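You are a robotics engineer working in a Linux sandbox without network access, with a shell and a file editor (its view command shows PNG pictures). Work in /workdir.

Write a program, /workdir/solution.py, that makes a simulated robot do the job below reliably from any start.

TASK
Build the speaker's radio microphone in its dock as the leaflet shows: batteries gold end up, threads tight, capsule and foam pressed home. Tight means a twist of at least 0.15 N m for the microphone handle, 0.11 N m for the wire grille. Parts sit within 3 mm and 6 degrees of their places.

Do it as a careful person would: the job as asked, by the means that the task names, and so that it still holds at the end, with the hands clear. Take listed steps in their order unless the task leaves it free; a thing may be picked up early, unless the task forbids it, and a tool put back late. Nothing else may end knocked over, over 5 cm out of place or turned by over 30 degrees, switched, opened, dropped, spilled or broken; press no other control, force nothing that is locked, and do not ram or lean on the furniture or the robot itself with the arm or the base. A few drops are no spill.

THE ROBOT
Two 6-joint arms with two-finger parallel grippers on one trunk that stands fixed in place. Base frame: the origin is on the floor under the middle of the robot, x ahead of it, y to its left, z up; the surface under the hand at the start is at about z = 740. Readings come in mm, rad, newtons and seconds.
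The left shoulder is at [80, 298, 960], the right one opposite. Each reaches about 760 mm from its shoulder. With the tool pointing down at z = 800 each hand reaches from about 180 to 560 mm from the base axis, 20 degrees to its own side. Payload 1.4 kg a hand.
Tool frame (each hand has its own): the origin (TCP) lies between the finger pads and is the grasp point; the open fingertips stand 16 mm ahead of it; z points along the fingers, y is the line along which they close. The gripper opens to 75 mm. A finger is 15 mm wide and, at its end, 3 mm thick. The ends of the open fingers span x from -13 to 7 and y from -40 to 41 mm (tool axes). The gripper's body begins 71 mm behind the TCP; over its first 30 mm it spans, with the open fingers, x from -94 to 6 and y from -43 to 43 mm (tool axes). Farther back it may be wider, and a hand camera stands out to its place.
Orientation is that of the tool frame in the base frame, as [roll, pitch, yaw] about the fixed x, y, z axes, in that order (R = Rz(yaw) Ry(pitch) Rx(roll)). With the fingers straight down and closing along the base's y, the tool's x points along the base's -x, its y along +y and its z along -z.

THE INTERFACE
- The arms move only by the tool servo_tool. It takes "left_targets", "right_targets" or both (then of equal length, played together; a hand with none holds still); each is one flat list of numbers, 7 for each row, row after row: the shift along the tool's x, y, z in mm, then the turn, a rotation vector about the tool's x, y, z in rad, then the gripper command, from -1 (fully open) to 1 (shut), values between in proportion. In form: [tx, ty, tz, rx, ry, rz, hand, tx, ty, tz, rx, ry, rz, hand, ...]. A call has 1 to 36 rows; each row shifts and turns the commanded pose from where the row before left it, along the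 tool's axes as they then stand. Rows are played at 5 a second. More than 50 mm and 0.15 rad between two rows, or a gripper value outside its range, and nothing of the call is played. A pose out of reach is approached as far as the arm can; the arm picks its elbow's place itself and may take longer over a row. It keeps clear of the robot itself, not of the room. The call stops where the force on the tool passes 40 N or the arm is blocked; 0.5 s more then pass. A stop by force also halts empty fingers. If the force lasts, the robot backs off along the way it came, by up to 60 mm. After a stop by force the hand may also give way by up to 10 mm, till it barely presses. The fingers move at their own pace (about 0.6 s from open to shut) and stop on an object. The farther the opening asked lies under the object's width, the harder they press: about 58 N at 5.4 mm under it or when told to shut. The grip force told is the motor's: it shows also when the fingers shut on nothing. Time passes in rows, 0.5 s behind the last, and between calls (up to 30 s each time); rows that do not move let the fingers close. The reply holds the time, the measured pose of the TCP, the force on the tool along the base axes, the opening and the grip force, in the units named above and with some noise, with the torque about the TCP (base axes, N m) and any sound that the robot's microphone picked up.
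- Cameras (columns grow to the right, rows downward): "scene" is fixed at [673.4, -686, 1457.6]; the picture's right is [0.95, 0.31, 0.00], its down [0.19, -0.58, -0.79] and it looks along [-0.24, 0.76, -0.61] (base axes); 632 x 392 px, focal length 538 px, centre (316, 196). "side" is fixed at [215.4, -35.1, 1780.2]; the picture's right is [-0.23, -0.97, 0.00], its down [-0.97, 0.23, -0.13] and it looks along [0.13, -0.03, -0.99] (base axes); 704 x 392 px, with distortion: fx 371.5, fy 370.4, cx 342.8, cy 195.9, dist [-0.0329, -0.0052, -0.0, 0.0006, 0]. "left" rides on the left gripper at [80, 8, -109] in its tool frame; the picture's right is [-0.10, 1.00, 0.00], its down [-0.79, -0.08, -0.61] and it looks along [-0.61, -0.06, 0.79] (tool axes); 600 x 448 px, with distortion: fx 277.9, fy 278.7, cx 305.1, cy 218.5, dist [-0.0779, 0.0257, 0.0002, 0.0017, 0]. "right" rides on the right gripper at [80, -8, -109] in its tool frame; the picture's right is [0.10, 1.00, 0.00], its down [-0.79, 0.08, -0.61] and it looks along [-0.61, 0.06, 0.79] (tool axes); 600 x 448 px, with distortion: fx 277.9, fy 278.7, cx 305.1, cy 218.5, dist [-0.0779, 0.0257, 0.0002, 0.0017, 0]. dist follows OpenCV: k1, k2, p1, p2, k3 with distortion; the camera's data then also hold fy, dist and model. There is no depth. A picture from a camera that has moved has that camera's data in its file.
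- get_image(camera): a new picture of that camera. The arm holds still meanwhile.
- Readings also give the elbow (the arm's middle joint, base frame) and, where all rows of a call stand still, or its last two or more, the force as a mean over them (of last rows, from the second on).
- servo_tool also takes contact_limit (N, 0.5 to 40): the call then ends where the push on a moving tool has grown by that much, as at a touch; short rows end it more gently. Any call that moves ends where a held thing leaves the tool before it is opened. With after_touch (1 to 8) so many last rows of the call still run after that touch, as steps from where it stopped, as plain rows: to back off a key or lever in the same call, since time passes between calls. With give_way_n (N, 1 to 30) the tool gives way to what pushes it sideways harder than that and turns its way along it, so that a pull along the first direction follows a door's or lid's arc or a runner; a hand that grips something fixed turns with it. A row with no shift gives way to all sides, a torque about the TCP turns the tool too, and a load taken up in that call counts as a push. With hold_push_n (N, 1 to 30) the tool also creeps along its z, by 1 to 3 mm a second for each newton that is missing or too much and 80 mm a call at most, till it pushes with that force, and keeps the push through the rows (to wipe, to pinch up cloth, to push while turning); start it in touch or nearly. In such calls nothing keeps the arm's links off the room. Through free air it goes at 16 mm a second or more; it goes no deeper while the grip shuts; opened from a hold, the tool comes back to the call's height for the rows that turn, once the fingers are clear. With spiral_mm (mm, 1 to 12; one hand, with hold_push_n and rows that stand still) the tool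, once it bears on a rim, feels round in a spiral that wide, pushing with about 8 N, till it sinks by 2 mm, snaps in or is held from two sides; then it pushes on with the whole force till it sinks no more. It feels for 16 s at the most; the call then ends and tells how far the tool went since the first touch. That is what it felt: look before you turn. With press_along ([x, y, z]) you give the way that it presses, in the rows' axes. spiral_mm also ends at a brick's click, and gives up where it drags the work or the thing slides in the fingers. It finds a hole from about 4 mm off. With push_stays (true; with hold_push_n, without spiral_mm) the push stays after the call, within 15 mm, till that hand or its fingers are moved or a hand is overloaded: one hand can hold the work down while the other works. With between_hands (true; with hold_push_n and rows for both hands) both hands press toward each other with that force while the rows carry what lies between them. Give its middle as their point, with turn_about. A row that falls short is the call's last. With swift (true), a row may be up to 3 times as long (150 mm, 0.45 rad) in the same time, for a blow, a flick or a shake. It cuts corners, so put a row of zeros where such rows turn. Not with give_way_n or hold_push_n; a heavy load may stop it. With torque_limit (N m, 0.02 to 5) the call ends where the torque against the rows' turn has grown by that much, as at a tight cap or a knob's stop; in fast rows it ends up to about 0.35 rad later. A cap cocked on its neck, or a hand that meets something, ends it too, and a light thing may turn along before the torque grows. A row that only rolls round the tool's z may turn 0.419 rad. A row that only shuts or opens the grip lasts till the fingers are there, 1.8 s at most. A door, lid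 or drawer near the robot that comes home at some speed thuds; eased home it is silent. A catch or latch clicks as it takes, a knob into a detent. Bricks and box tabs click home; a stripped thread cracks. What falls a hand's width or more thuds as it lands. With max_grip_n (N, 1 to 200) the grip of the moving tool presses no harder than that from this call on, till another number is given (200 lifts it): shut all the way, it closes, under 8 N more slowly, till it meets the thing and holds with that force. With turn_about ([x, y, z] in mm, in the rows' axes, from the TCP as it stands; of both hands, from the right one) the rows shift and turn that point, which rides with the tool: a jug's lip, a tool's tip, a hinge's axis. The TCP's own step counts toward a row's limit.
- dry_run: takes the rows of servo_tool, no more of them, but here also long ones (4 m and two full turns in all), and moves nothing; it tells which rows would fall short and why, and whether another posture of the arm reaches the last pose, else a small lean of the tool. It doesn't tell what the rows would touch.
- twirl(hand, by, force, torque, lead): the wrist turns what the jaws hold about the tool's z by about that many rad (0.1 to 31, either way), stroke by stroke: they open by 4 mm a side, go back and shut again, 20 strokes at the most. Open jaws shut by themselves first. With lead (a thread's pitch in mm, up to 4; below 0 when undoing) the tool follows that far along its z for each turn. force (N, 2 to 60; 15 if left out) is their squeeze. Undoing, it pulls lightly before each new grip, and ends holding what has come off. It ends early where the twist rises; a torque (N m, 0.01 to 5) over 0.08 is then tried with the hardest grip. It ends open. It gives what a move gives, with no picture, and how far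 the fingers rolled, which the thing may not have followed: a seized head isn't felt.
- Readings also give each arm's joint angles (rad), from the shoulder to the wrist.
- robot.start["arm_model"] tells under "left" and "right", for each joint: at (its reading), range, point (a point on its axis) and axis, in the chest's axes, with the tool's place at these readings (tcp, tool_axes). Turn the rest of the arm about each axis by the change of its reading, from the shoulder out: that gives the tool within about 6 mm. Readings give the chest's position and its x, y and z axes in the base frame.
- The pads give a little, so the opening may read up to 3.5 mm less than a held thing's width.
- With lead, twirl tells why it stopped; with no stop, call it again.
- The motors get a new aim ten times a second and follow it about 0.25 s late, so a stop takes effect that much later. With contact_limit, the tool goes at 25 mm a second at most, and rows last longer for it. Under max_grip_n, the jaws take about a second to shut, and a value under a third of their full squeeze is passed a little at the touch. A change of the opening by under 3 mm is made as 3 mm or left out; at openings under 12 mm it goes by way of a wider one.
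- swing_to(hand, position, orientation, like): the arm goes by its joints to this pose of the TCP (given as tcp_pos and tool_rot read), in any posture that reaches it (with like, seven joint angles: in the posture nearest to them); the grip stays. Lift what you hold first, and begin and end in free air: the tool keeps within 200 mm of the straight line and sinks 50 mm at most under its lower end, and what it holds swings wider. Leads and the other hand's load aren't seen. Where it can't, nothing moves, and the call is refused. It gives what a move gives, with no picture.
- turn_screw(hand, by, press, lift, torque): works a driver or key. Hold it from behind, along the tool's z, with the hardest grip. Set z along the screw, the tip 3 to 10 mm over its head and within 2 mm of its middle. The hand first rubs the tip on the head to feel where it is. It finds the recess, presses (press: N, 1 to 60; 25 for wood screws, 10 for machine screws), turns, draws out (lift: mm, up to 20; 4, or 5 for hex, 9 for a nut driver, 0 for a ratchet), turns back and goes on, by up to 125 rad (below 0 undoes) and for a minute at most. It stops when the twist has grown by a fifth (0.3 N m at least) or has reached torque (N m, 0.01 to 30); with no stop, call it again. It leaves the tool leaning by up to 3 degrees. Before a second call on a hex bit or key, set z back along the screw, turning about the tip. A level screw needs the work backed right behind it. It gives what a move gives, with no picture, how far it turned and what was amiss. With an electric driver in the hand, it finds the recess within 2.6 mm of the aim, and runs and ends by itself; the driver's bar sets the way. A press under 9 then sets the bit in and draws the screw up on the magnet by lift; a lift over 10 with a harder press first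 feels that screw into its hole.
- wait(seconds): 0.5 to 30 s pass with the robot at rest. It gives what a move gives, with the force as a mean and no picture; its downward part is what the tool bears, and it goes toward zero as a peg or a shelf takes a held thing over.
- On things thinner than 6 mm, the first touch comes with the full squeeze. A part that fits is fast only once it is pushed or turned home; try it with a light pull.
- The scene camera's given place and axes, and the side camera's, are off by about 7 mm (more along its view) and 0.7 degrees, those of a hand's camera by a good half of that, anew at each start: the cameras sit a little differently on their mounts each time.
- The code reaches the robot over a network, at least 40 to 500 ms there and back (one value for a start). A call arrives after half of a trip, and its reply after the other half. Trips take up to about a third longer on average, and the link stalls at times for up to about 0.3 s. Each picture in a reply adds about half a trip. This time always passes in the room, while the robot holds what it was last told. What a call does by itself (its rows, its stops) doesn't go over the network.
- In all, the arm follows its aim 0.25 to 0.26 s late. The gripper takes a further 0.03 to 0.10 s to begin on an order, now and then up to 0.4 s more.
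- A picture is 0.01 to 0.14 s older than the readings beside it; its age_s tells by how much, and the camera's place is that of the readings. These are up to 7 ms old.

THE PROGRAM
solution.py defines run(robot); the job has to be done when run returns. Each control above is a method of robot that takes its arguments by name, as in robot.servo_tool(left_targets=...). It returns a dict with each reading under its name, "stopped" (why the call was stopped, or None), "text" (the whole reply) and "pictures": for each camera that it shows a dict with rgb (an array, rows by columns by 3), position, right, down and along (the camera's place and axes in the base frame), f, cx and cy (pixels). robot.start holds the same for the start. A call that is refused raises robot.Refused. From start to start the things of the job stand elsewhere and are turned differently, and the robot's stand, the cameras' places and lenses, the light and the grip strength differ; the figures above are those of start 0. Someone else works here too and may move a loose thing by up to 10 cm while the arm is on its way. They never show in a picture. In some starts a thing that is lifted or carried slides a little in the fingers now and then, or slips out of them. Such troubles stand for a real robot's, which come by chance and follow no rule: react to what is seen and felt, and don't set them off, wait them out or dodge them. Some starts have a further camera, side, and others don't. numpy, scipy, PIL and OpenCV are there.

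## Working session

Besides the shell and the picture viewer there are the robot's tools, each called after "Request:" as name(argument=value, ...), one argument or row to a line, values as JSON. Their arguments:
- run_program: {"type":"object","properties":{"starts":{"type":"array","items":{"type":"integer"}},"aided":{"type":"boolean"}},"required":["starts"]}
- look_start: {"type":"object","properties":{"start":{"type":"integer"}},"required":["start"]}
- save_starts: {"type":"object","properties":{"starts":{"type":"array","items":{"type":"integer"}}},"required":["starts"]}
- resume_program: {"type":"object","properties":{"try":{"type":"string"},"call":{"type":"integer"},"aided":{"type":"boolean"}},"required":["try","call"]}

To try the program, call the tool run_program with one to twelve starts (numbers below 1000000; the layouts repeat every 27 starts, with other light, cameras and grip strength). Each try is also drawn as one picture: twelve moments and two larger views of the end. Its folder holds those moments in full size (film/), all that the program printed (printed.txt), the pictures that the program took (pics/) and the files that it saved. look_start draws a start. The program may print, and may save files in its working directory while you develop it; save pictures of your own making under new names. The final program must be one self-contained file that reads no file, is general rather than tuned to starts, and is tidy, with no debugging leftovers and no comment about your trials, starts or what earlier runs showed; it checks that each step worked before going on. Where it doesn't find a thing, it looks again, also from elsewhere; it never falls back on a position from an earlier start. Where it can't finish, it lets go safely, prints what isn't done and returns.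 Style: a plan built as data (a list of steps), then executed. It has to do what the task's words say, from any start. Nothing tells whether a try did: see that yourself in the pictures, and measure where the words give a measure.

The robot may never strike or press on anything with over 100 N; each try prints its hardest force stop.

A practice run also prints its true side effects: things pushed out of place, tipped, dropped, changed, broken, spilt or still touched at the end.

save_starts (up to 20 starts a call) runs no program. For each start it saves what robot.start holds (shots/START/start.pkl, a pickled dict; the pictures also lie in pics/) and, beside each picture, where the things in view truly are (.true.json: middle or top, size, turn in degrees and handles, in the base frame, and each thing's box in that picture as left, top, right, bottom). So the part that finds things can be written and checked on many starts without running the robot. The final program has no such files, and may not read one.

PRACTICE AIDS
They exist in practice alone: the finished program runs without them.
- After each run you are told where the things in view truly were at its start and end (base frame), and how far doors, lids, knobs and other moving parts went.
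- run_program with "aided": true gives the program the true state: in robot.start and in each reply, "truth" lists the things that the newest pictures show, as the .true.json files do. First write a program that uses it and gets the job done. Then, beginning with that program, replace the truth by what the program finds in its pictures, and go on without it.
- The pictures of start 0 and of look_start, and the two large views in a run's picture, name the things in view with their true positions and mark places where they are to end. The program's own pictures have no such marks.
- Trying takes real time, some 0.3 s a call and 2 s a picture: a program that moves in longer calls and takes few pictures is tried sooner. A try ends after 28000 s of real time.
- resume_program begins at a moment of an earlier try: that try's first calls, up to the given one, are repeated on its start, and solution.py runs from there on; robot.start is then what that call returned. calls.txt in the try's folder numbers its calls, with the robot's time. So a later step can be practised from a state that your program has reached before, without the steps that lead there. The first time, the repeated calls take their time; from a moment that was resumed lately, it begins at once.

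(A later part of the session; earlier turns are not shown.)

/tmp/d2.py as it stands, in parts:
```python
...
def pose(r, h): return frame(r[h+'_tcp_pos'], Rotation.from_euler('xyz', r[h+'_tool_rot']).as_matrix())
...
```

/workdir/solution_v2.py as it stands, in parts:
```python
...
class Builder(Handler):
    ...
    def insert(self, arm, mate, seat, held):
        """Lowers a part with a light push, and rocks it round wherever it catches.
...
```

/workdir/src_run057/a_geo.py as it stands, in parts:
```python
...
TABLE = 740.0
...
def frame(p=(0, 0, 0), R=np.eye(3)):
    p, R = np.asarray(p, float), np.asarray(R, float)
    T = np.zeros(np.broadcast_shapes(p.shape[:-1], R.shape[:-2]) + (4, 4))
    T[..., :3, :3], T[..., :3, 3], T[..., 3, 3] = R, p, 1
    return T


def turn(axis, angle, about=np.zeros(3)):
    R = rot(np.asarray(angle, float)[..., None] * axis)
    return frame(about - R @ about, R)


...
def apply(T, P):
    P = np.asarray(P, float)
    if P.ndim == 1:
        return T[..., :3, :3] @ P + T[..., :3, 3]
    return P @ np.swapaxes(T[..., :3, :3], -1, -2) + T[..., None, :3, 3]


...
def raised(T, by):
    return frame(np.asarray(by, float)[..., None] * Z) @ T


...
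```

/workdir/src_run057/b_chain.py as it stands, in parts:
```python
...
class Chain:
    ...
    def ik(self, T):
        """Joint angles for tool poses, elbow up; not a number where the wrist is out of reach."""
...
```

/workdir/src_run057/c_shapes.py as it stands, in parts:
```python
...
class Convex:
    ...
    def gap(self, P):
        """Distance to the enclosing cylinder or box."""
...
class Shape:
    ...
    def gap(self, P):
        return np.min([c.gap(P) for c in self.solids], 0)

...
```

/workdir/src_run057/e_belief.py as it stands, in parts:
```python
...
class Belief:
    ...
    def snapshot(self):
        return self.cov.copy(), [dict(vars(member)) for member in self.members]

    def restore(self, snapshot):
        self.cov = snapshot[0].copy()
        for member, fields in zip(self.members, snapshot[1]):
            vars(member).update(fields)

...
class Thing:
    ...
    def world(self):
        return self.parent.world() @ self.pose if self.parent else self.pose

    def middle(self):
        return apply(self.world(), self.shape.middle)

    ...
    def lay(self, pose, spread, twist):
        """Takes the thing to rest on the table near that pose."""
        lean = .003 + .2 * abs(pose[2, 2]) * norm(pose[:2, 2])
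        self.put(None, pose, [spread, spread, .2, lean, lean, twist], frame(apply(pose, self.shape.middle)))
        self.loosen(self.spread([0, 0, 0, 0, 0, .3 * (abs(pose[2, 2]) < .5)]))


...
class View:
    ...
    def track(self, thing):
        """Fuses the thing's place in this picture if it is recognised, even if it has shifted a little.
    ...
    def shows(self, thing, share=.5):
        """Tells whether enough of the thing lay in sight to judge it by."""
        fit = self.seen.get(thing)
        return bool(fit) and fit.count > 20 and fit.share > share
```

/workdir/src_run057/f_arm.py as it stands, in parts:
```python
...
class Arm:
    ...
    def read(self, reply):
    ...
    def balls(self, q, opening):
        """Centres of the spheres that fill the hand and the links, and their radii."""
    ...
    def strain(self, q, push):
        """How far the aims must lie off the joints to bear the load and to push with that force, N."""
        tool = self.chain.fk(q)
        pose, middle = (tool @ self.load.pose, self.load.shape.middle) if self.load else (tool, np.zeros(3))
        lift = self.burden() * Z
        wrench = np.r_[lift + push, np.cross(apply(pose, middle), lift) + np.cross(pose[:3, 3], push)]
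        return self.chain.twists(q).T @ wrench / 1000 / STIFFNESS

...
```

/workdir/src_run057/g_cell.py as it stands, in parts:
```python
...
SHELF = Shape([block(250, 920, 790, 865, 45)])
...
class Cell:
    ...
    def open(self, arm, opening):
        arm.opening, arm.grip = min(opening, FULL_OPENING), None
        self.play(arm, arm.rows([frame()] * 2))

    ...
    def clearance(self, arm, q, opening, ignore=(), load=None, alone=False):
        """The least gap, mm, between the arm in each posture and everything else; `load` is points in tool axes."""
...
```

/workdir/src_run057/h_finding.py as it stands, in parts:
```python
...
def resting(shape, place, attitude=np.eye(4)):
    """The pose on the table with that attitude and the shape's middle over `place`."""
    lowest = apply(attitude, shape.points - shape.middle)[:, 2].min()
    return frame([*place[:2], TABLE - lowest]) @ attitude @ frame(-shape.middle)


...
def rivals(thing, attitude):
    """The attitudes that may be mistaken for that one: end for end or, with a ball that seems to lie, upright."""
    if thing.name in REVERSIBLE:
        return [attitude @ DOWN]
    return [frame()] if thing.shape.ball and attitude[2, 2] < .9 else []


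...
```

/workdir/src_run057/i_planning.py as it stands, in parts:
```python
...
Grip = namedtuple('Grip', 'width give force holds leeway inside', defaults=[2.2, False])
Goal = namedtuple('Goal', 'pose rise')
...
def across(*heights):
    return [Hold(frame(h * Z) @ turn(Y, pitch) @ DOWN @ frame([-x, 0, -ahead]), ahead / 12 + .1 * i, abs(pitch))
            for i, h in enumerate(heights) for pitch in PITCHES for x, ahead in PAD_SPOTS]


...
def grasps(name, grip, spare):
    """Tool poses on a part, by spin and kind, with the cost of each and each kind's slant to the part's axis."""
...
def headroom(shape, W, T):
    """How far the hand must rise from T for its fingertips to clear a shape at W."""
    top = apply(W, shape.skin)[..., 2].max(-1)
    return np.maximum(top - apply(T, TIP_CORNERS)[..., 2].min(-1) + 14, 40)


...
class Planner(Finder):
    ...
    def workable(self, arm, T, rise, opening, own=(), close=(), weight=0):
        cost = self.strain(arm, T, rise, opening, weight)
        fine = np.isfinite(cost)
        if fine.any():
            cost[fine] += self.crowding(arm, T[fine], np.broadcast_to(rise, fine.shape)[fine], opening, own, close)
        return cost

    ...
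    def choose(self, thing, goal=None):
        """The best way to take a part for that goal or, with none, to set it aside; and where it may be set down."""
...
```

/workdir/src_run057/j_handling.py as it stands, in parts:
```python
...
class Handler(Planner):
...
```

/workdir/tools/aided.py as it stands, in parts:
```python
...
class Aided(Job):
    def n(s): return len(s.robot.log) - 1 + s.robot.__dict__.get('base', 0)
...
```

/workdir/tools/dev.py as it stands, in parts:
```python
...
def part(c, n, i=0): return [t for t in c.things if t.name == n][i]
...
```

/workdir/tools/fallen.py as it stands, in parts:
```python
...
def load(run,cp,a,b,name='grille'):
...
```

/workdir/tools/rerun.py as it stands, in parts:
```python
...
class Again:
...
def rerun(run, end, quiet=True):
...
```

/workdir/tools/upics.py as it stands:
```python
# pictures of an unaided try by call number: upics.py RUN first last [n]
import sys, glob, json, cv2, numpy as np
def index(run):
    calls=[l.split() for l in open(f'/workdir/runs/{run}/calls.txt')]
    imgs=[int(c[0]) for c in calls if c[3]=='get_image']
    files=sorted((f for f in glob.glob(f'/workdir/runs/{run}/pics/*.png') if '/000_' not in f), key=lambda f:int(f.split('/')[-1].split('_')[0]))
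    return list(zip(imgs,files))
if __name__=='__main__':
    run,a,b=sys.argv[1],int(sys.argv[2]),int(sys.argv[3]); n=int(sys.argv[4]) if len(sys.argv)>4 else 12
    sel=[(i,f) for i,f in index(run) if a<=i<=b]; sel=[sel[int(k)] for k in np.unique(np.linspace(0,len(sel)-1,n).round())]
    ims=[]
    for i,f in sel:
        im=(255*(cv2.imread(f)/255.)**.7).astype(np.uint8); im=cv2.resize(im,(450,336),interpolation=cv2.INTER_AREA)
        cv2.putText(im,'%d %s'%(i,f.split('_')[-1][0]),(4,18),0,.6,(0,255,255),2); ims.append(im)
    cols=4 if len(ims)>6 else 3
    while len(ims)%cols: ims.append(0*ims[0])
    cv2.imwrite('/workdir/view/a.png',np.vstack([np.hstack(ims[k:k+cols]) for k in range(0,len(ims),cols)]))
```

View /workdir/view/a.png

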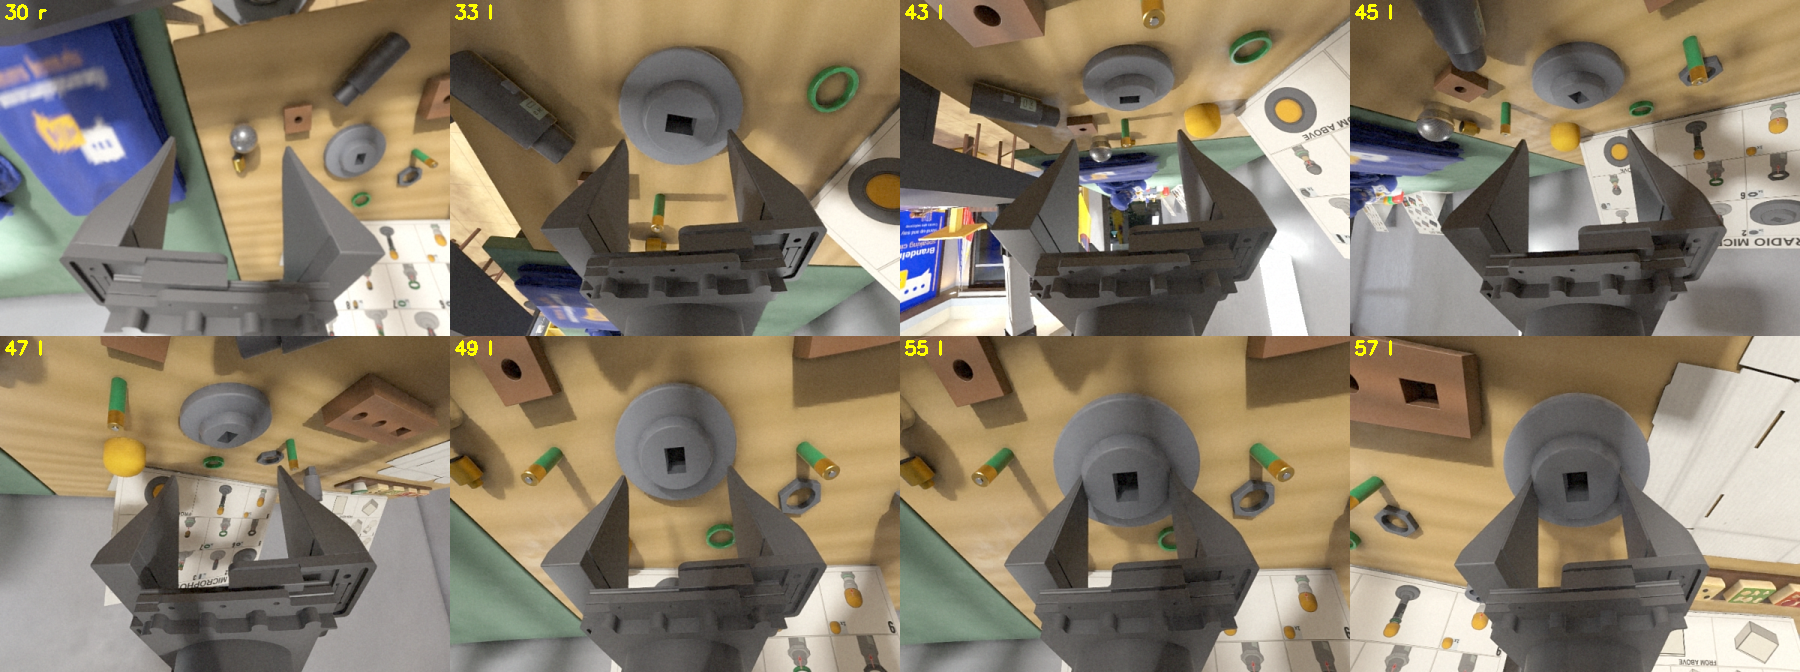

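```bash
cd /workdir; cat > solution.py <<'E'
def run(robot):
    s = robot.start
    print(s.get('stopped'), s['text'][:900])
    print([(t['name'], t['centre'], t['tilt']) for t in s.get('truth', []) if 'dock' in t['name']])
E
rm -f view/a.png; python3 tools/upics.py 056_start1012 33 37 2
```

```text
(no output)
```

Request:
resume_program(
  try="056_start1012",
  call=38,
  aided=true,
)

```text
start 1012: the program ran to its end; ended at 96 s after 0 calls; force stops 1, the hardest at 40 N; side effects: rm dock is still touched; picture: runs/058_start1012/film.png
truly, at the start (base frame, mm): microphone dock middle [436.0, 36.0, 755.0], turned -4.0 degrees; battery barrel middle [544.0, 294.0, 778.0], turned 21.0 degrees; slim battery middle [421.0, -84.0, 765.0], turned 83.0 degrees; slim battery middle [459.0, 160.0, 765.0], turned -98.0 degrees; six-sided ring middle [519.0, 165.0, 744.0], turned 103.0 degrees; channel ring middle [569.0, 72.0, 744.0], turned -25.0 degrees; microphone handle middle [289.0, 28.0, 760.0], turned 134.0 degrees; microphone capsule middle [419.0, -183.0, 751.0], turned 4.0 degrees; wire grille middle [359.0, -166.0, 766.0], turned 0.0 degrees; foam windscreen middle [557.0, -78.0, 763.0], turned -92.0 degrees; cell holder middle [348.0, 213.0, 753.0], turned -90.0 degrees; capsule holder middle [348.0, -72.0, 748.0], turned -90.0 degrees; folded blue t-shirt middle [339.0, -437.0, 769.0], turned -89.0 degrees; pizza box inner wall middle [376.0, 468.0, 741.0], turned to 0.0 degrees (shut 90.0, open 0.0); folded blue t-shirt middle [335.0, -435.0, 749.0], turned -91.0 degrees; pizza box wall top middle [376.0, 496.0, 741.0], turned to -0.0 degrees (shut 90.0, open 0.0)
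truly, at the end (base frame, mm): microphone dock middle [437.0, 35.0, 755.0], turned -5.0 degrees; battery barrel middle [544.0, 294.0, 778.0], turned 21.0 degrees; slim battery middle [421.0, -84.0, 765.0], turned 83.0 degrees; slim battery middle [459.0, 160.0, 765.0], turned -98.0 degrees; six-sided ring middle [519.0, 165.0, 744.0], turned 103.0 degrees; channel ring middle [569.0, 72.0, 744.0], turned -25.0 degrees; microphone handle middle [289.0, 28.0, 760.0], turned 134.0 degrees; microphone capsule middle [419.0, -183.0, 751.0], turned 4.0 degrees; wire grille middle [359.0, -166.0, 766.0], turned 0.0 degrees; foam windscreen middle [557.0, -78.0, 763.0], turned -92.0 degrees; capsule holder middle [348.0, -72.0, 748.0], turned -90.0 degrees; cell holder middle [348.0, 213.0, 753.0], turned -90.0 degrees; folded blue t-shirt middle [339.0, -437.0, 769.0], turned -89.0 degrees; folded blue t-shirt middle [335.0, -435.0, 749.0], turned -91.0 degrees; leaflet middle [748.0, 103.0, 873.0], turned -100.0 degrees; pizza box inner wall middle [376.0, 468.0, 741.0], turned to 0.0 degrees (shut 90.0, open 0.0)
truly, parts that move: pizza box inner wall turns from 90 (shut) to 0 (open) degrees: 0 at the start, 0 to 0 on the way, 0 at the end; pizza box wall top turns from 90 (shut) to 0 (open) degrees: -0 at the start, -0 to -0 on the way, -0 at the end; pizza box front wall turns from 90 (shut) to 0 (open) degrees: -0 at the start, -0 to -0 on the way, -0 at the end; pizza box right front ear turns from 90 (shut) to 0 (open) degrees: -0 at the start, -0 to -0 on the way, -0 at the end
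stopped in row 1 (left hand): the force on the tool passed its limit at 40 N (the readings are from after the stop); the commanded pose is now the measured one time: 96.1
left_tcp_pos: [437.2, 36.3, 776.8]
left_tool_rot: [3.126, -0.028, 1.764]
left_force: [-0.6, 0.6, 0.3]
left_mean force: [0.53, -0.59, 1.96]
left_ft_torque: [0.03, -0.03, -0.02]
left_gripper_width: 71.3
left_grip_force: 0.1
left_joint angles: [0.682, 1.079, 0.0, 1.009, 1.065, 1.6, -0.695]
left_elbow: [256.0, 140.9, 1084.8]
right_tcp_pos: [215.8, -493.0, 1013.3]
right_tool_rot: [-3.119, 0.042, 2.271]
right_force: [0.5, 0.6, 0.4]
right_mean force: [0.07, 0.38, -0.48]
right_ft_torque: [0.01, 0.02, -0.01]
right_gripper_width: 75.0
right_grip_force: 0.0
right_joint angles: [-0.876, 0.044, 0.0, 1.642, 1.414, 1.593, -0.003]
right_elbow: [80.2, -324.0, 1224.1]
left joints allow a turn about the tool's z of: [1.222, -2.793]
chest position: [-0.0, -0.1, 960.0]
chest axes: [[1.0, 0.0, 0.0], [0.0, 1.0, 0.0], [0.0, 0.0, 1.0]]
stops so far: 1, the hardest at 40 N
stopped in row 1 (left hand):
[('microphone dock', [437.0, 35.0, 755.0], 0)]
```

View /workdir/view/a.png

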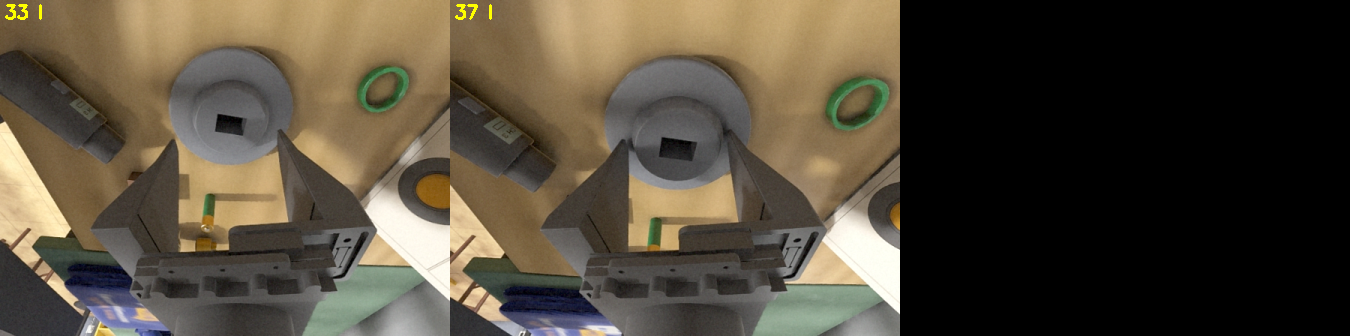

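```bash
cd /workdir; cp solution_v2.py solution.py; rm -f view/a.png; python3 - <<'E'
import sys; sys.path.insert(0,'tools')
from upics import *
ix=dict(index('056_start1009')); ims=[]
for i in (31,34,37,40,46,48,50,52,82,84,86,100):
    if i not in ix: i=min(ix,key=lambda k:abs(k-i))
    im=(255*(cv2.imread(ix[i])/255.)**.7).astype(np.uint8); im=cv2.resize(im,(450,336),interpolation=cv2.INTER_AREA)
    cv2.putText(im,'%d %s'%(i,ix[i].split('_')[-1][0]),(4,18),0,.6,(0,255,255),2); ims.append(im)
cv2.imwrite('view/a.png',np.vstack([np.hstack(ims[k:k+4]) for k in range(0,12,4)]))
E
sed -n 29,46p runs/056_start1009/calls.txt | tr '\n' ';'; grep -v checkpoint runs/057_start1009/out.txt | head -14 | cut -c1-170
```

```text
29 43.0 s servo_tool;30 43.3 s get_image;31 73.6 s get_image;32 76.9 s servo_tool;33 80.1 s servo_tool;34 80.4 s get_image;35 82.3 s servo_tool;36 83.5 s servo_tool;37 83.7 s get_image;38 85.7 s servo_tool;39 87.3 s servo_tool;40 87.5 s get_image;41 90.4 s wait;42 91.5 s servo_tool;43 92.8 s servo_tool;44 95.1 s servo_tool;45 95.4 s get_image;46 99.7 s servo_tool;  [30] survey: 14 views, missing []
STEP dock
  [31] r w75.0 dock:None est [423.7 303.8 754.8] t0.1 y-7 | [425.0, 305.0, 755.0] t0 y173.0 z[740.0, 770.0]
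STEP barrel
  pick barrel left cost 2.4 opening 56 direct True
  [34] l w56.0 barrel:0.77/223/1.0 est [204.3 134.  778.4] t0.1 y120 | [205.0, 133.0, 778.0] t0 y121.0 z[740.0, 817.0]
  [37] l w56.0 barrel:0.81/281/1.0 est [203.7 134.1 778.4] t0.1 y120 | [205.0, 133.0, 778.0] t0 y121.0 z[740.0, 817.0]
  [42] l w34.7 barrel:0.74/265/0.9 est [203.8 135.1 826.5] t0.2 y120 | [205.0, 134.0, 826.0] t0 y121.0 z[788.0, 865.0]
  [44] l w34.7 barrel:0.79/261/0.9 dock:0.71/327/0.6 est [420.7 305.2 825.1] t0.4 y173 | [421.0, 305.0, 826.0] t0 y174.0 z[787.0, 865.0]
  insert barrel tip [ 1.7  0.9 43.6] slant 15
  [48] l w34.7 barrel:0.81/261/0.9 dock:0.73/350/0.6 est [423.8 305.1 812.9] t0.4 y173 | [424.0, 305.0, 814.0] t1 y174.0 z[775.0, 853.0]
  inserted after 7 calls at [ 1.   0.2 -1.2]
  [55] l w49.7 barrel:0.79/222/1.0 est [423.6 305.1 787.5] t0.2 y174 | [425.0, 305.0, 788.0] t0 y174.0 z[749.0, 826.0]
STEP battery
```

View /workdir/view/a.png

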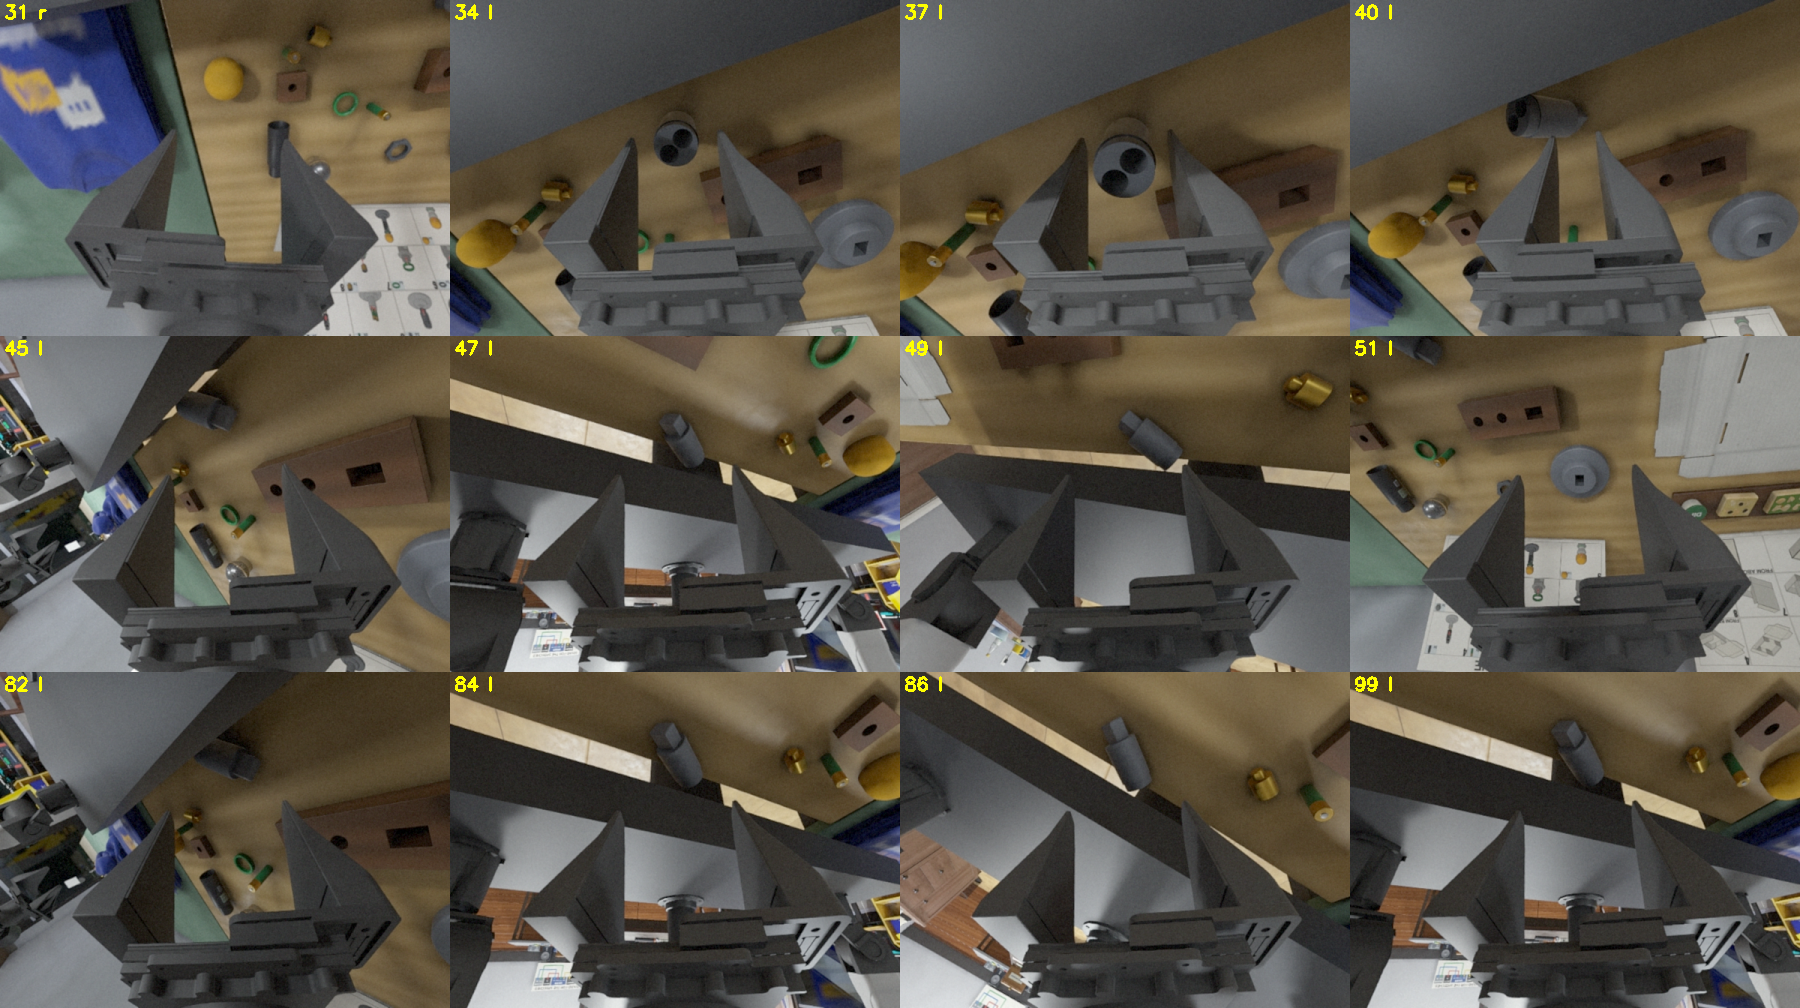

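```bash
cd /workdir; ls runs/057_start1009/cp_*; cat > /tmp/t2.py <<'E'
exec(open('/workdir/tools/rerun.py').read())
from multiprocessing import Pool
run='057_start1009'
log=pickle.load(open(f'/workdir/runs/{run}/log.pkl','rb'))
R=Again(log,31,32); c=restore(f'/workdir/runs/{run}/cp_31.pkl',R)
print(c.low,c.high)
t=part(c,'barrel')
for yaw in (-135,-120,-150,-105):
    t.lay(resting(t.shape,(181,108),turn(Z,np.radians(yaw))@turn(Y,np.pi/2)),2,.02)
    goal=Goal(c.dock.world()@frame([0,0,9.3]),38)
    ch,st=c.choose(t,goal); print(yaw,ch.cost,len(st))
    for h in (56,42,30,26):
        g=grasps('barrel',Grip(36,5,45,across(h)),9); T=(t.world()@g.poses).reshape(-1,4,4); rise=headroom(t.shape,t.world(),T)
        for arm in c.arms:
            s=c.strain(arm,T,rise,g.opening); w=c.workable(arm,T,rise,g.opening,[t])
            print('  ',h,arm.name,np.isfinite(s).sum(),np.isfinite(w).sum(),'%.1f'%w.min())
E
python3 /tmp/t2.py; nproc
```

```text
runs/057_start1009/cp_110.pkl
runs/057_start1009/cp_184.pkl
runs/057_start1009/cp_207.pkl
runs/057_start1009/cp_225.pkl
runs/057_start1009/cp_251.pkl
runs/057_start1009/cp_30.pkl
runs/057_start1009/cp_303.pkl
runs/057_start1009/cp_31.pkl
runs/057_start1009/cp_369.pkl
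runs/057_start1009/cp_55.pkl
runs/057_start1009/cp_73.pkl
runs/057_start1009/cp_97.pkl
[ 203.9 -240. ] [483.1 432. ]
-135 inf 32
   56 left 170 0 inf
   56 right 81 0 inf
   42 left 174 0 inf
   42 right 79 0 inf
   30 left 175 0 inf
   30 right 74 0 inf
   26 left 177 1 22.4
   26 right 74 1 22.4
-120 inf 32
   56 left 146 0 inf
   56 right 82 0 inf
   42 left 154 0 inf
   42 right 78 0 inf
   30 left 157 0 inf
   30 right 70 0 inf
   26 left 156 0 inf
   26 right 70 0 inf
-150 inf 32
   56 left 182 0 inf
   56 right 89 0 inf
   42 left 184 0 inf
   42 right 81 0 inf
   30 left 186 9 8.5
   30 right 80 6 11.6
   26 left 186 20 2.5
   26 right 80 12 5.9
-105 inf 32
   56 left 122 0 inf
   56 right 82 0 inf
   42 left 125 0 inf
   42 right 70 0 inf
   30 left 128 0 inf
   30 right 70 0 inf
   26 left 134 0 inf
   26 right 70 0 inf
2
```

```bash
cd /workdir; cat > /tmp/t2.py <<'E'
exec(open('/workdir/tools/rerun.py').read())
np.set_printoptions(precision=2)
run='057_start1009'
log=pickle.load(open(f'/workdir/runs/{run}/log.pkl','rb'))
R=Again(log,31,32); c=restore(f'/workdir/runs/{run}/cp_31.pkl',R)
t=part(c,'barrel')
for yaw in (-135,-105):
    t.lay(resting(t.shape,(181,108),turn(Z,np.radians(yaw))@turn(Y,np.pi/2)),2,.02)
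    for h in (42,26):
        g=grasps('barrel',Grip(36,5,45,across(h)),9); T=(t.world()@g.poses).reshape(-1,4,4); rise=headroom(t.shape,t.world(),T)
        arm=c.arms[0]
        s=c.strain(arm,T,rise,g.opening); T=T[np.isfinite(s)]; s=s[np.isfinite(s)]
        gs=[]
        for up in (0,20,40):
            P,r=arm.balls(arm.ik(raised(T,up)),g.opening); G=(SHELF.gap(P)-r)[:,:-4]; gs.append(G.min(1))
        gs=np.array(gs).T
        for i in np.argsort(-gs[:,0])[:4]:
            print(yaw,h,'z',T[i,:3,2],'x',T[i,:3,0],'s %.1f'%s[i],'shelf',gs[i],'clear %.1f'%c.clearance(arm,arm.ik(T[i:i+1]),g.opening,[t],alone=True)[0])
E
python3 /tmp/t2.py; cat src/b_chain.py | sed -n 1,77p
```

```text
-135 42 z [-0.66 -0.05 -0.75] x [-0.44 -0.79  0.43] s 11.9 shelf [  2.15  -7.77 -11.36] clear -16.9
-135 42 z [-0.51 -0.2  -0.84] x [-0.52 -0.7   0.48] s 4.5 shelf [  1.3   -5.63 -11.49] clear -6.8
-135 42 z [-0.52  0.16 -0.84] x [-0.59 -0.77  0.22] s 11.7 shelf [  0.45  -7.25 -10.03] clear 0.5
-135 42 z [-0.51 -0.2  -0.84] x [-0.52 -0.7   0.48] s 4.5 shelf [ -0.37  -7.7  -13.56] clear -7.5
-135 26 z [-0.51 -0.2  -0.84] x [-0.52 -0.7   0.48] s 4.5 shelf [10.39  2.42 -0.18] clear -6.8
-135 26 z [-0.52  0.16 -0.84] x [-0.59 -0.77  0.22] s 11.7 shelf [9.7  1.28 1.28] clear 4.6
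-135 26 z [-0.66 -0.05 -0.75] x [-0.44 -0.79  0.43] s 11.9 shelf [ 9.6  -0.05 -0.05] clear -16.9
-135 26 z [-0.52  0.16 -0.84] x [-0.59 -0.77  0.22] s 11.7 shelf [ 8.79 -0.29 -0.95] clear 4.0
-105 42 z [-0.55 -0.37 -0.75] x [-0.02  0.9  -0.43] s 11.9 shelf [ -2.44  -9.24 -11.9 ] clear -2.4
-105 42 z [-0.55 -0.37 -0.75] x [-0.02  0.9  -0.43] s 11.9 shelf [ -2.51  -9.31 -11.97] clear -2.5
-105 42 z [-0.55 -0.37 -0.75] x [ 0.02 -0.9   0.43] s 11.9 shelf [ -2.57  -9.41 -11.96] clear -2.6
-105 42 z [-0.53 -0.13 -0.84] x [-0.13 -0.97  0.22] s 11.7 shelf [ -3.15  -8.12 -12.32] clear -3.2
-105 26 z [-0.55 -0.37 -0.75] x [ 0.02 -0.9   0.43] s 11.9 shelf [ 1.57 -5.4  -7.82] clear -3.2
-105 26 z [-0.53 -0.13 -0.84] x [-0.13 -0.97  0.22] s 11.7 shelf [ 0.99 -5.8  -8.18] clear 1.0
-105 26 z [-0.53 -0.13 -0.84] x [-0.13 -0.97  0.22] s 11.7 shelf [ 0.49 -6.3  -8.68] clear 0.5
-105 26 z [-0.52 -0.59 -0.61] x [-0.16  0.77 -0.61] s 12.2 shelf [ 0.4  -4.87 -8.18] clear 0.4
# ---------------------------------------------------------------- arm kinematics

JOINTS = [0, 1, 3, 4, 5, 6]
STRAIGHT, LEAST_BEND = .24, .52


class Chain:
    """One arm: a swivel, three parallel hinges and a two-axis wrist."""

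    def __init__(self, model, chest):
        self.at = np.array(model['at'])[JOINTS]
        self.axes = unit(np.array(model['axis'])[JOINTS])
        self.points = np.array(model['point'])[JOINTS] + chest
        self.low, self.high = np.array(model['range'])[JOINTS].T
        self.low[2] = LEAST_BEND
        self.tool = frame(np.add(model['tcp'], chest), rot(rotvec(np.transpose(model['tool_axes']))))
        self.foot = self.points[0]
        self.wrist = self.points[4] + self.axes[4] * (self.axes[4] @ (self.points[5] - self.points[4]))
        self.plane = frame(self.foot, np.c_[np.cross(self.axes[1], Z), self.axes[1], Z])

    def links(self, q):
        T, out = np.eye(4), []
        for i in range(6):
            T = T @ turn(self.axes[i], q[..., i] - self.at[i], self.points[i])
            out.append(T)
        return out

    def fk(self, q):
        return self.links(q)[-1] @ self.tool

    def twists(self, q):
        """Each joint's motion as a small step in base axes, one column a joint."""
        L = self.links(q)
        return np.array([adjoint(L[i]) @ np.r_[np.cross(self.points[i], self.axes[i]), self.axes[i]]
                         for i in range(6)]).T

    def weight(self, q):
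        """A rough gravity torque on each joint, N m."""
        L, P = self.links(q), self.points
        masses = [(1, (P[1] + P[2]) / 2, 1.5), (2, (P[2] + P[3]) / 2, 1.), (3, P[4], .45), (4, P[5], .4),
                  (5, apply(self.tool, [-35, 0, -90]), .7)]
        tw = self.twists(q)
        torque = np.zeros(6)
        for link, centre, kg in masses:
            rise = (tw[:3] + np.cross(tw[3:].T, apply(L[link], centre)).T)[2]
            torque[:link + 1] -= kg * 9.81e-3 * rise[:link + 1]
        return torque

    def ik(self, T):
        """Joint angles for tool poses, elbow up; not a number where the wrist is out of reach."""
        to_plane = inv(self.plane)
        W = apply(to_plane @ T, apply(inv(self.tool), self.wrist))
        swivel = np.arctan2(W[..., 1], W[..., 0])
        a = self.axes @ self.plane[:3, :3]
        rest = np.c_[a[4], np.cross(a[5], a[4]), a[5]]
        R = (turn(Z, -swivel) @ to_plane @ T @ inv(self.tool) @ self.plane)[..., :3, :3]
        lean = np.arcsin(np.clip(a[5, 1], -1, 1))
        z = R @ a[5]
        side = np.arcsin(np.clip(z[..., 1], -1, 1))
        pitch = (np.arctan2(z[..., 0], z[..., 2]) - np.arctan2(a[5, 0], a[5, 2]) + np.pi) % (2 * np.pi) - np.pi
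        yaw = (side - lean) * np.sign(np.cross(a[4], a[5])[1])
        spin = rest.T @ (turn(a[4], -yaw) @ turn(Y, -pitch))[..., :3, :3] @ R @ rest
        roll = np.arctan2(spin[..., 1, 0], spin[..., 0, 0])
        shoulder, elbow, hinge, wrist = (complex(p[2], p[0]) for p in apply(to_plane, [*self.points[1:4], self.wrist]))
        goal = W[..., 2] + 1j * np.hypot(W[..., 0], W[..., 1]) - (wrist - hinge) * np.exp(1j * pitch) - shoulder
        upper, fore = elbow - shoulder, hinge - elbow
        with np.errstate(invalid='ignore'):
            bend = np.arccos((abs(goal) ** 2 - abs(upper) ** 2 - abs(fore) ** 2) / (2 * abs(upper) * abs(fore)))
        bend = bend - np.angle(fore / upper)
        lift = np.angle(goal * np.conj(upper + fore * np.exp(1j * bend)))
        q = self.at + np.stack([swivel * a[0, 2], lift, bend, pitch - lift - bend, yaw, roll], -1)
        middle = (self.low + self.high) / 2
        return (q - middle + np.pi) % (2 * np.pi) - np.pi + middle

    def room(self, q):
        """How far the joints are from their nearest stop, rad."""
        return np.nan_to_num(np.minimum(q - self.low, self.high - q).min(-1), nan=-1.)
```

```bash
cd /workdir; cat > /tmp/t3.py <<'E'
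# right / reversed scores at every logged look before a grasp
exec(open('/workdir/tools/rerun.py').read())
import mic
rows=[]
old=mic.Handler.confirm
def trial(s,view,thing,swings):
    belief,seen=s.belief.snapshot(),view.seen[thing]; att=frame(R=thing.pose[:3,:3]); middle=thing.middle()
    perch=apply(thing.pose,thing.shape.points)[:,2].min()-TABLE; out=[]
    for g in (att,*rivals(thing,att)):
        sc=[]
        for a in swings:
            s.belief.restore(belief); thing.lay(raised(resting(thing.shape,middle,turn(Z,a)@g),perch),6,.15); view.track(thing)
            sc.append(view.seen[thing].score if view.shows(thing) else 0)
        out.append(sc)
    s.belief.restore(belief); view.seen[thing]=seen
    return out
def confirm(s,arm,*things):
    v=old(s,arm,*things)
    f=sys._getframe(2).f_code.co_name
    if f in('locate','pick') and things and not things[0].parent and v.shows(things[0]) and rivals(things[0],frame(R=things[0].pose[:3,:3])):
        t=things[0]; o=trial(s,v,t,[0,-.06,.06,-.12,.12])
        rows.append('%s %d %-6s %-8s up%.1f now %.2f own %.2f/%.2f rival %.2f/%.2f%s'%(RUN[-8:],s.n(),f,t.name,t.pose[2,2],v.seen[t].score,o[0][0],max(o[0]),o[1][0],max(o[1]),' <<<<' if max(o[1])>max(o[0])-.08 else ''))
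    return v
mic.Handler.confirm=confirm
for RUN in sys.argv[1:]:
    RUN=RUN.split('/')[-1]
    cps=sorted(int(f.split('cp_')[1][:-4]) for f in glob.glob(f'/workdir/runs/{RUN}/cp_*.pkl'))
    for a,b in zip(cps,cps[1:]):
        try: rerun(RUN,min(b,a+30))
        except Exception as e: rows.append('err %s'%e)
    print('\n'.join(rows),flush=True); rows.clear()
E
(SRC=src_run057 timeout 560 python3 /tmp/t3.py runs/057_* > /tmp/r57.txt 2>&1 &) ; SRC=src_run053 timeout 560 python3 /tmp/t3.py runs/053_* > /tmp/r53.txt 2>&1; cat /tmp/r57.txt /tmp/r53.txt | python3 -c "
import sys,collections,numpy as np
D=collections.defaultdict(list)
for l in sys.stdin:
    w=l.split()
    if len(w)<10: print(l.strip()); continue
    own=list(map(float,w[8].split('/'))); riv=list(map(float,w[10].split('/')))
    D[w[3],w[2],w[4] in('up1.0',)].append((float(w[6]),*own,*riv,own[1]-riv[1]))
    if '<<<' in l: print(l.strip())
for k in sorted(D): a=np.array(D[k]); print(k,len(a),a.mean(0).round(2),'min gap %.2f'%a[:,-1].min())
"
```

```text
('barrel', 'locate', True) 2 [0.82 0.81 0.82 0.34 0.34 0.47] min gap 0.44
('barrel', 'pick', True) 2 [0.81 0.8  0.8  0.3  0.33 0.48] min gap 0.39
('battery', 'locate', True) 4 [0.71 0.71 0.74 0.45 0.47 0.27] min gap 0.20
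('battery', 'pick', True) 4 [0.75 0.76 0.78 0.54 0.55 0.23] min gap 0.21
('capsule', 'locate', False) 2 [0.74 0.75 0.75 0.38 0.38 0.37] min gap 0.33
('capsule', 'pick', False) 2 [0.81 0.84 0.86 0.27 0.28 0.58] min gap 0.51
('handle', 'locate', False) 2 [0.77 0.8  0.8  0.4  0.4  0.41] min gap 0.37
('handle', 'pick', False) 2 [0.65 0.68 0.68 0.4  0.4  0.28] min gap 0.26bash: 14438 Killed                     SRC=src_run053 timeout 560 python3 /tmp/t3.py runs/053_* > /tmp/r53.txt 2>&1
```

```bash
cd /workdir; pkill -f t3.py; free -m | head -2; sed -i 's/        except Exception as e: rows.append(.err %s.%e)/        except Exception as e: rows.append("err %s"%e)\n        import gc; gc.collect()/' /tmp/t3.py; cat > /tmp/agg.py <<'E'
import sys,collections,numpy as np
D=collections.defaultdict(list)
for l in sys.stdin:
    w=l.split()
    if len(w)<10: print(l.strip()); continue
    own=list(map(float,w[8].split('/'))); riv=list(map(float,w[10].split('/')))
    D[w[3],w[2],w[4] in('up1.0',)].append((float(w[6]),*own,*riv,own[1]-riv[1]))
    if '<<<' in l: print(l.strip())
for k in sorted(D): a=np.array(D[k]); print(k,len(a),a.mean(0).round(2),'min gap %.2f'%a[:,-1].min())
E
rm -f /tmp/r53.txt; (for r in runs/057_*; do SRC=src_run057 python3 /tmp/t3.py $r; done > /tmp/r57.txt 2>&1; for r in runs/053_*; do SRC=src_run053 python3 /tmp/t3.py $r; done > /tmp/r53.txt 2>&1; cat /tmp/r57.txt /tmp/r53.txt | python3 /tmp/agg.py)
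```

```text
               total        used        free      shared  buff/cache   available
Mem:            3984        1880        2088          13         244        2104
('barrel', 'locate', True) 12 [0.84 0.84 0.85 0.36 0.37 0.48] min gap 0.36
('barrel', 'pick', True) 12 [0.84 0.83 0.83 0.31 0.34 0.49] min gap 0.39
('battery', 'locate', True) 24 [0.8  0.8  0.82 0.51 0.52 0.3 ] min gap 0.13
('battery', 'pick', True) 24 [0.8  0.8  0.81 0.53 0.55 0.27] min gap 0.18
('capsule', 'locate', False) 13 [0.75 0.76 0.77 0.38 0.38 0.38] min gap 0.20
('capsule', 'pick', False) 13 [0.78 0.82 0.82 0.29 0.32 0.5 ] min gap 0.11
('handle', 'locate', False) 13 [0.76 0.79 0.79 0.4  0.4  0.39] min gap 0.32
('handle', 'pick', False) 12 [0.68 0.7  0.7  0.35 0.36 0.34] min gap 0.16
```

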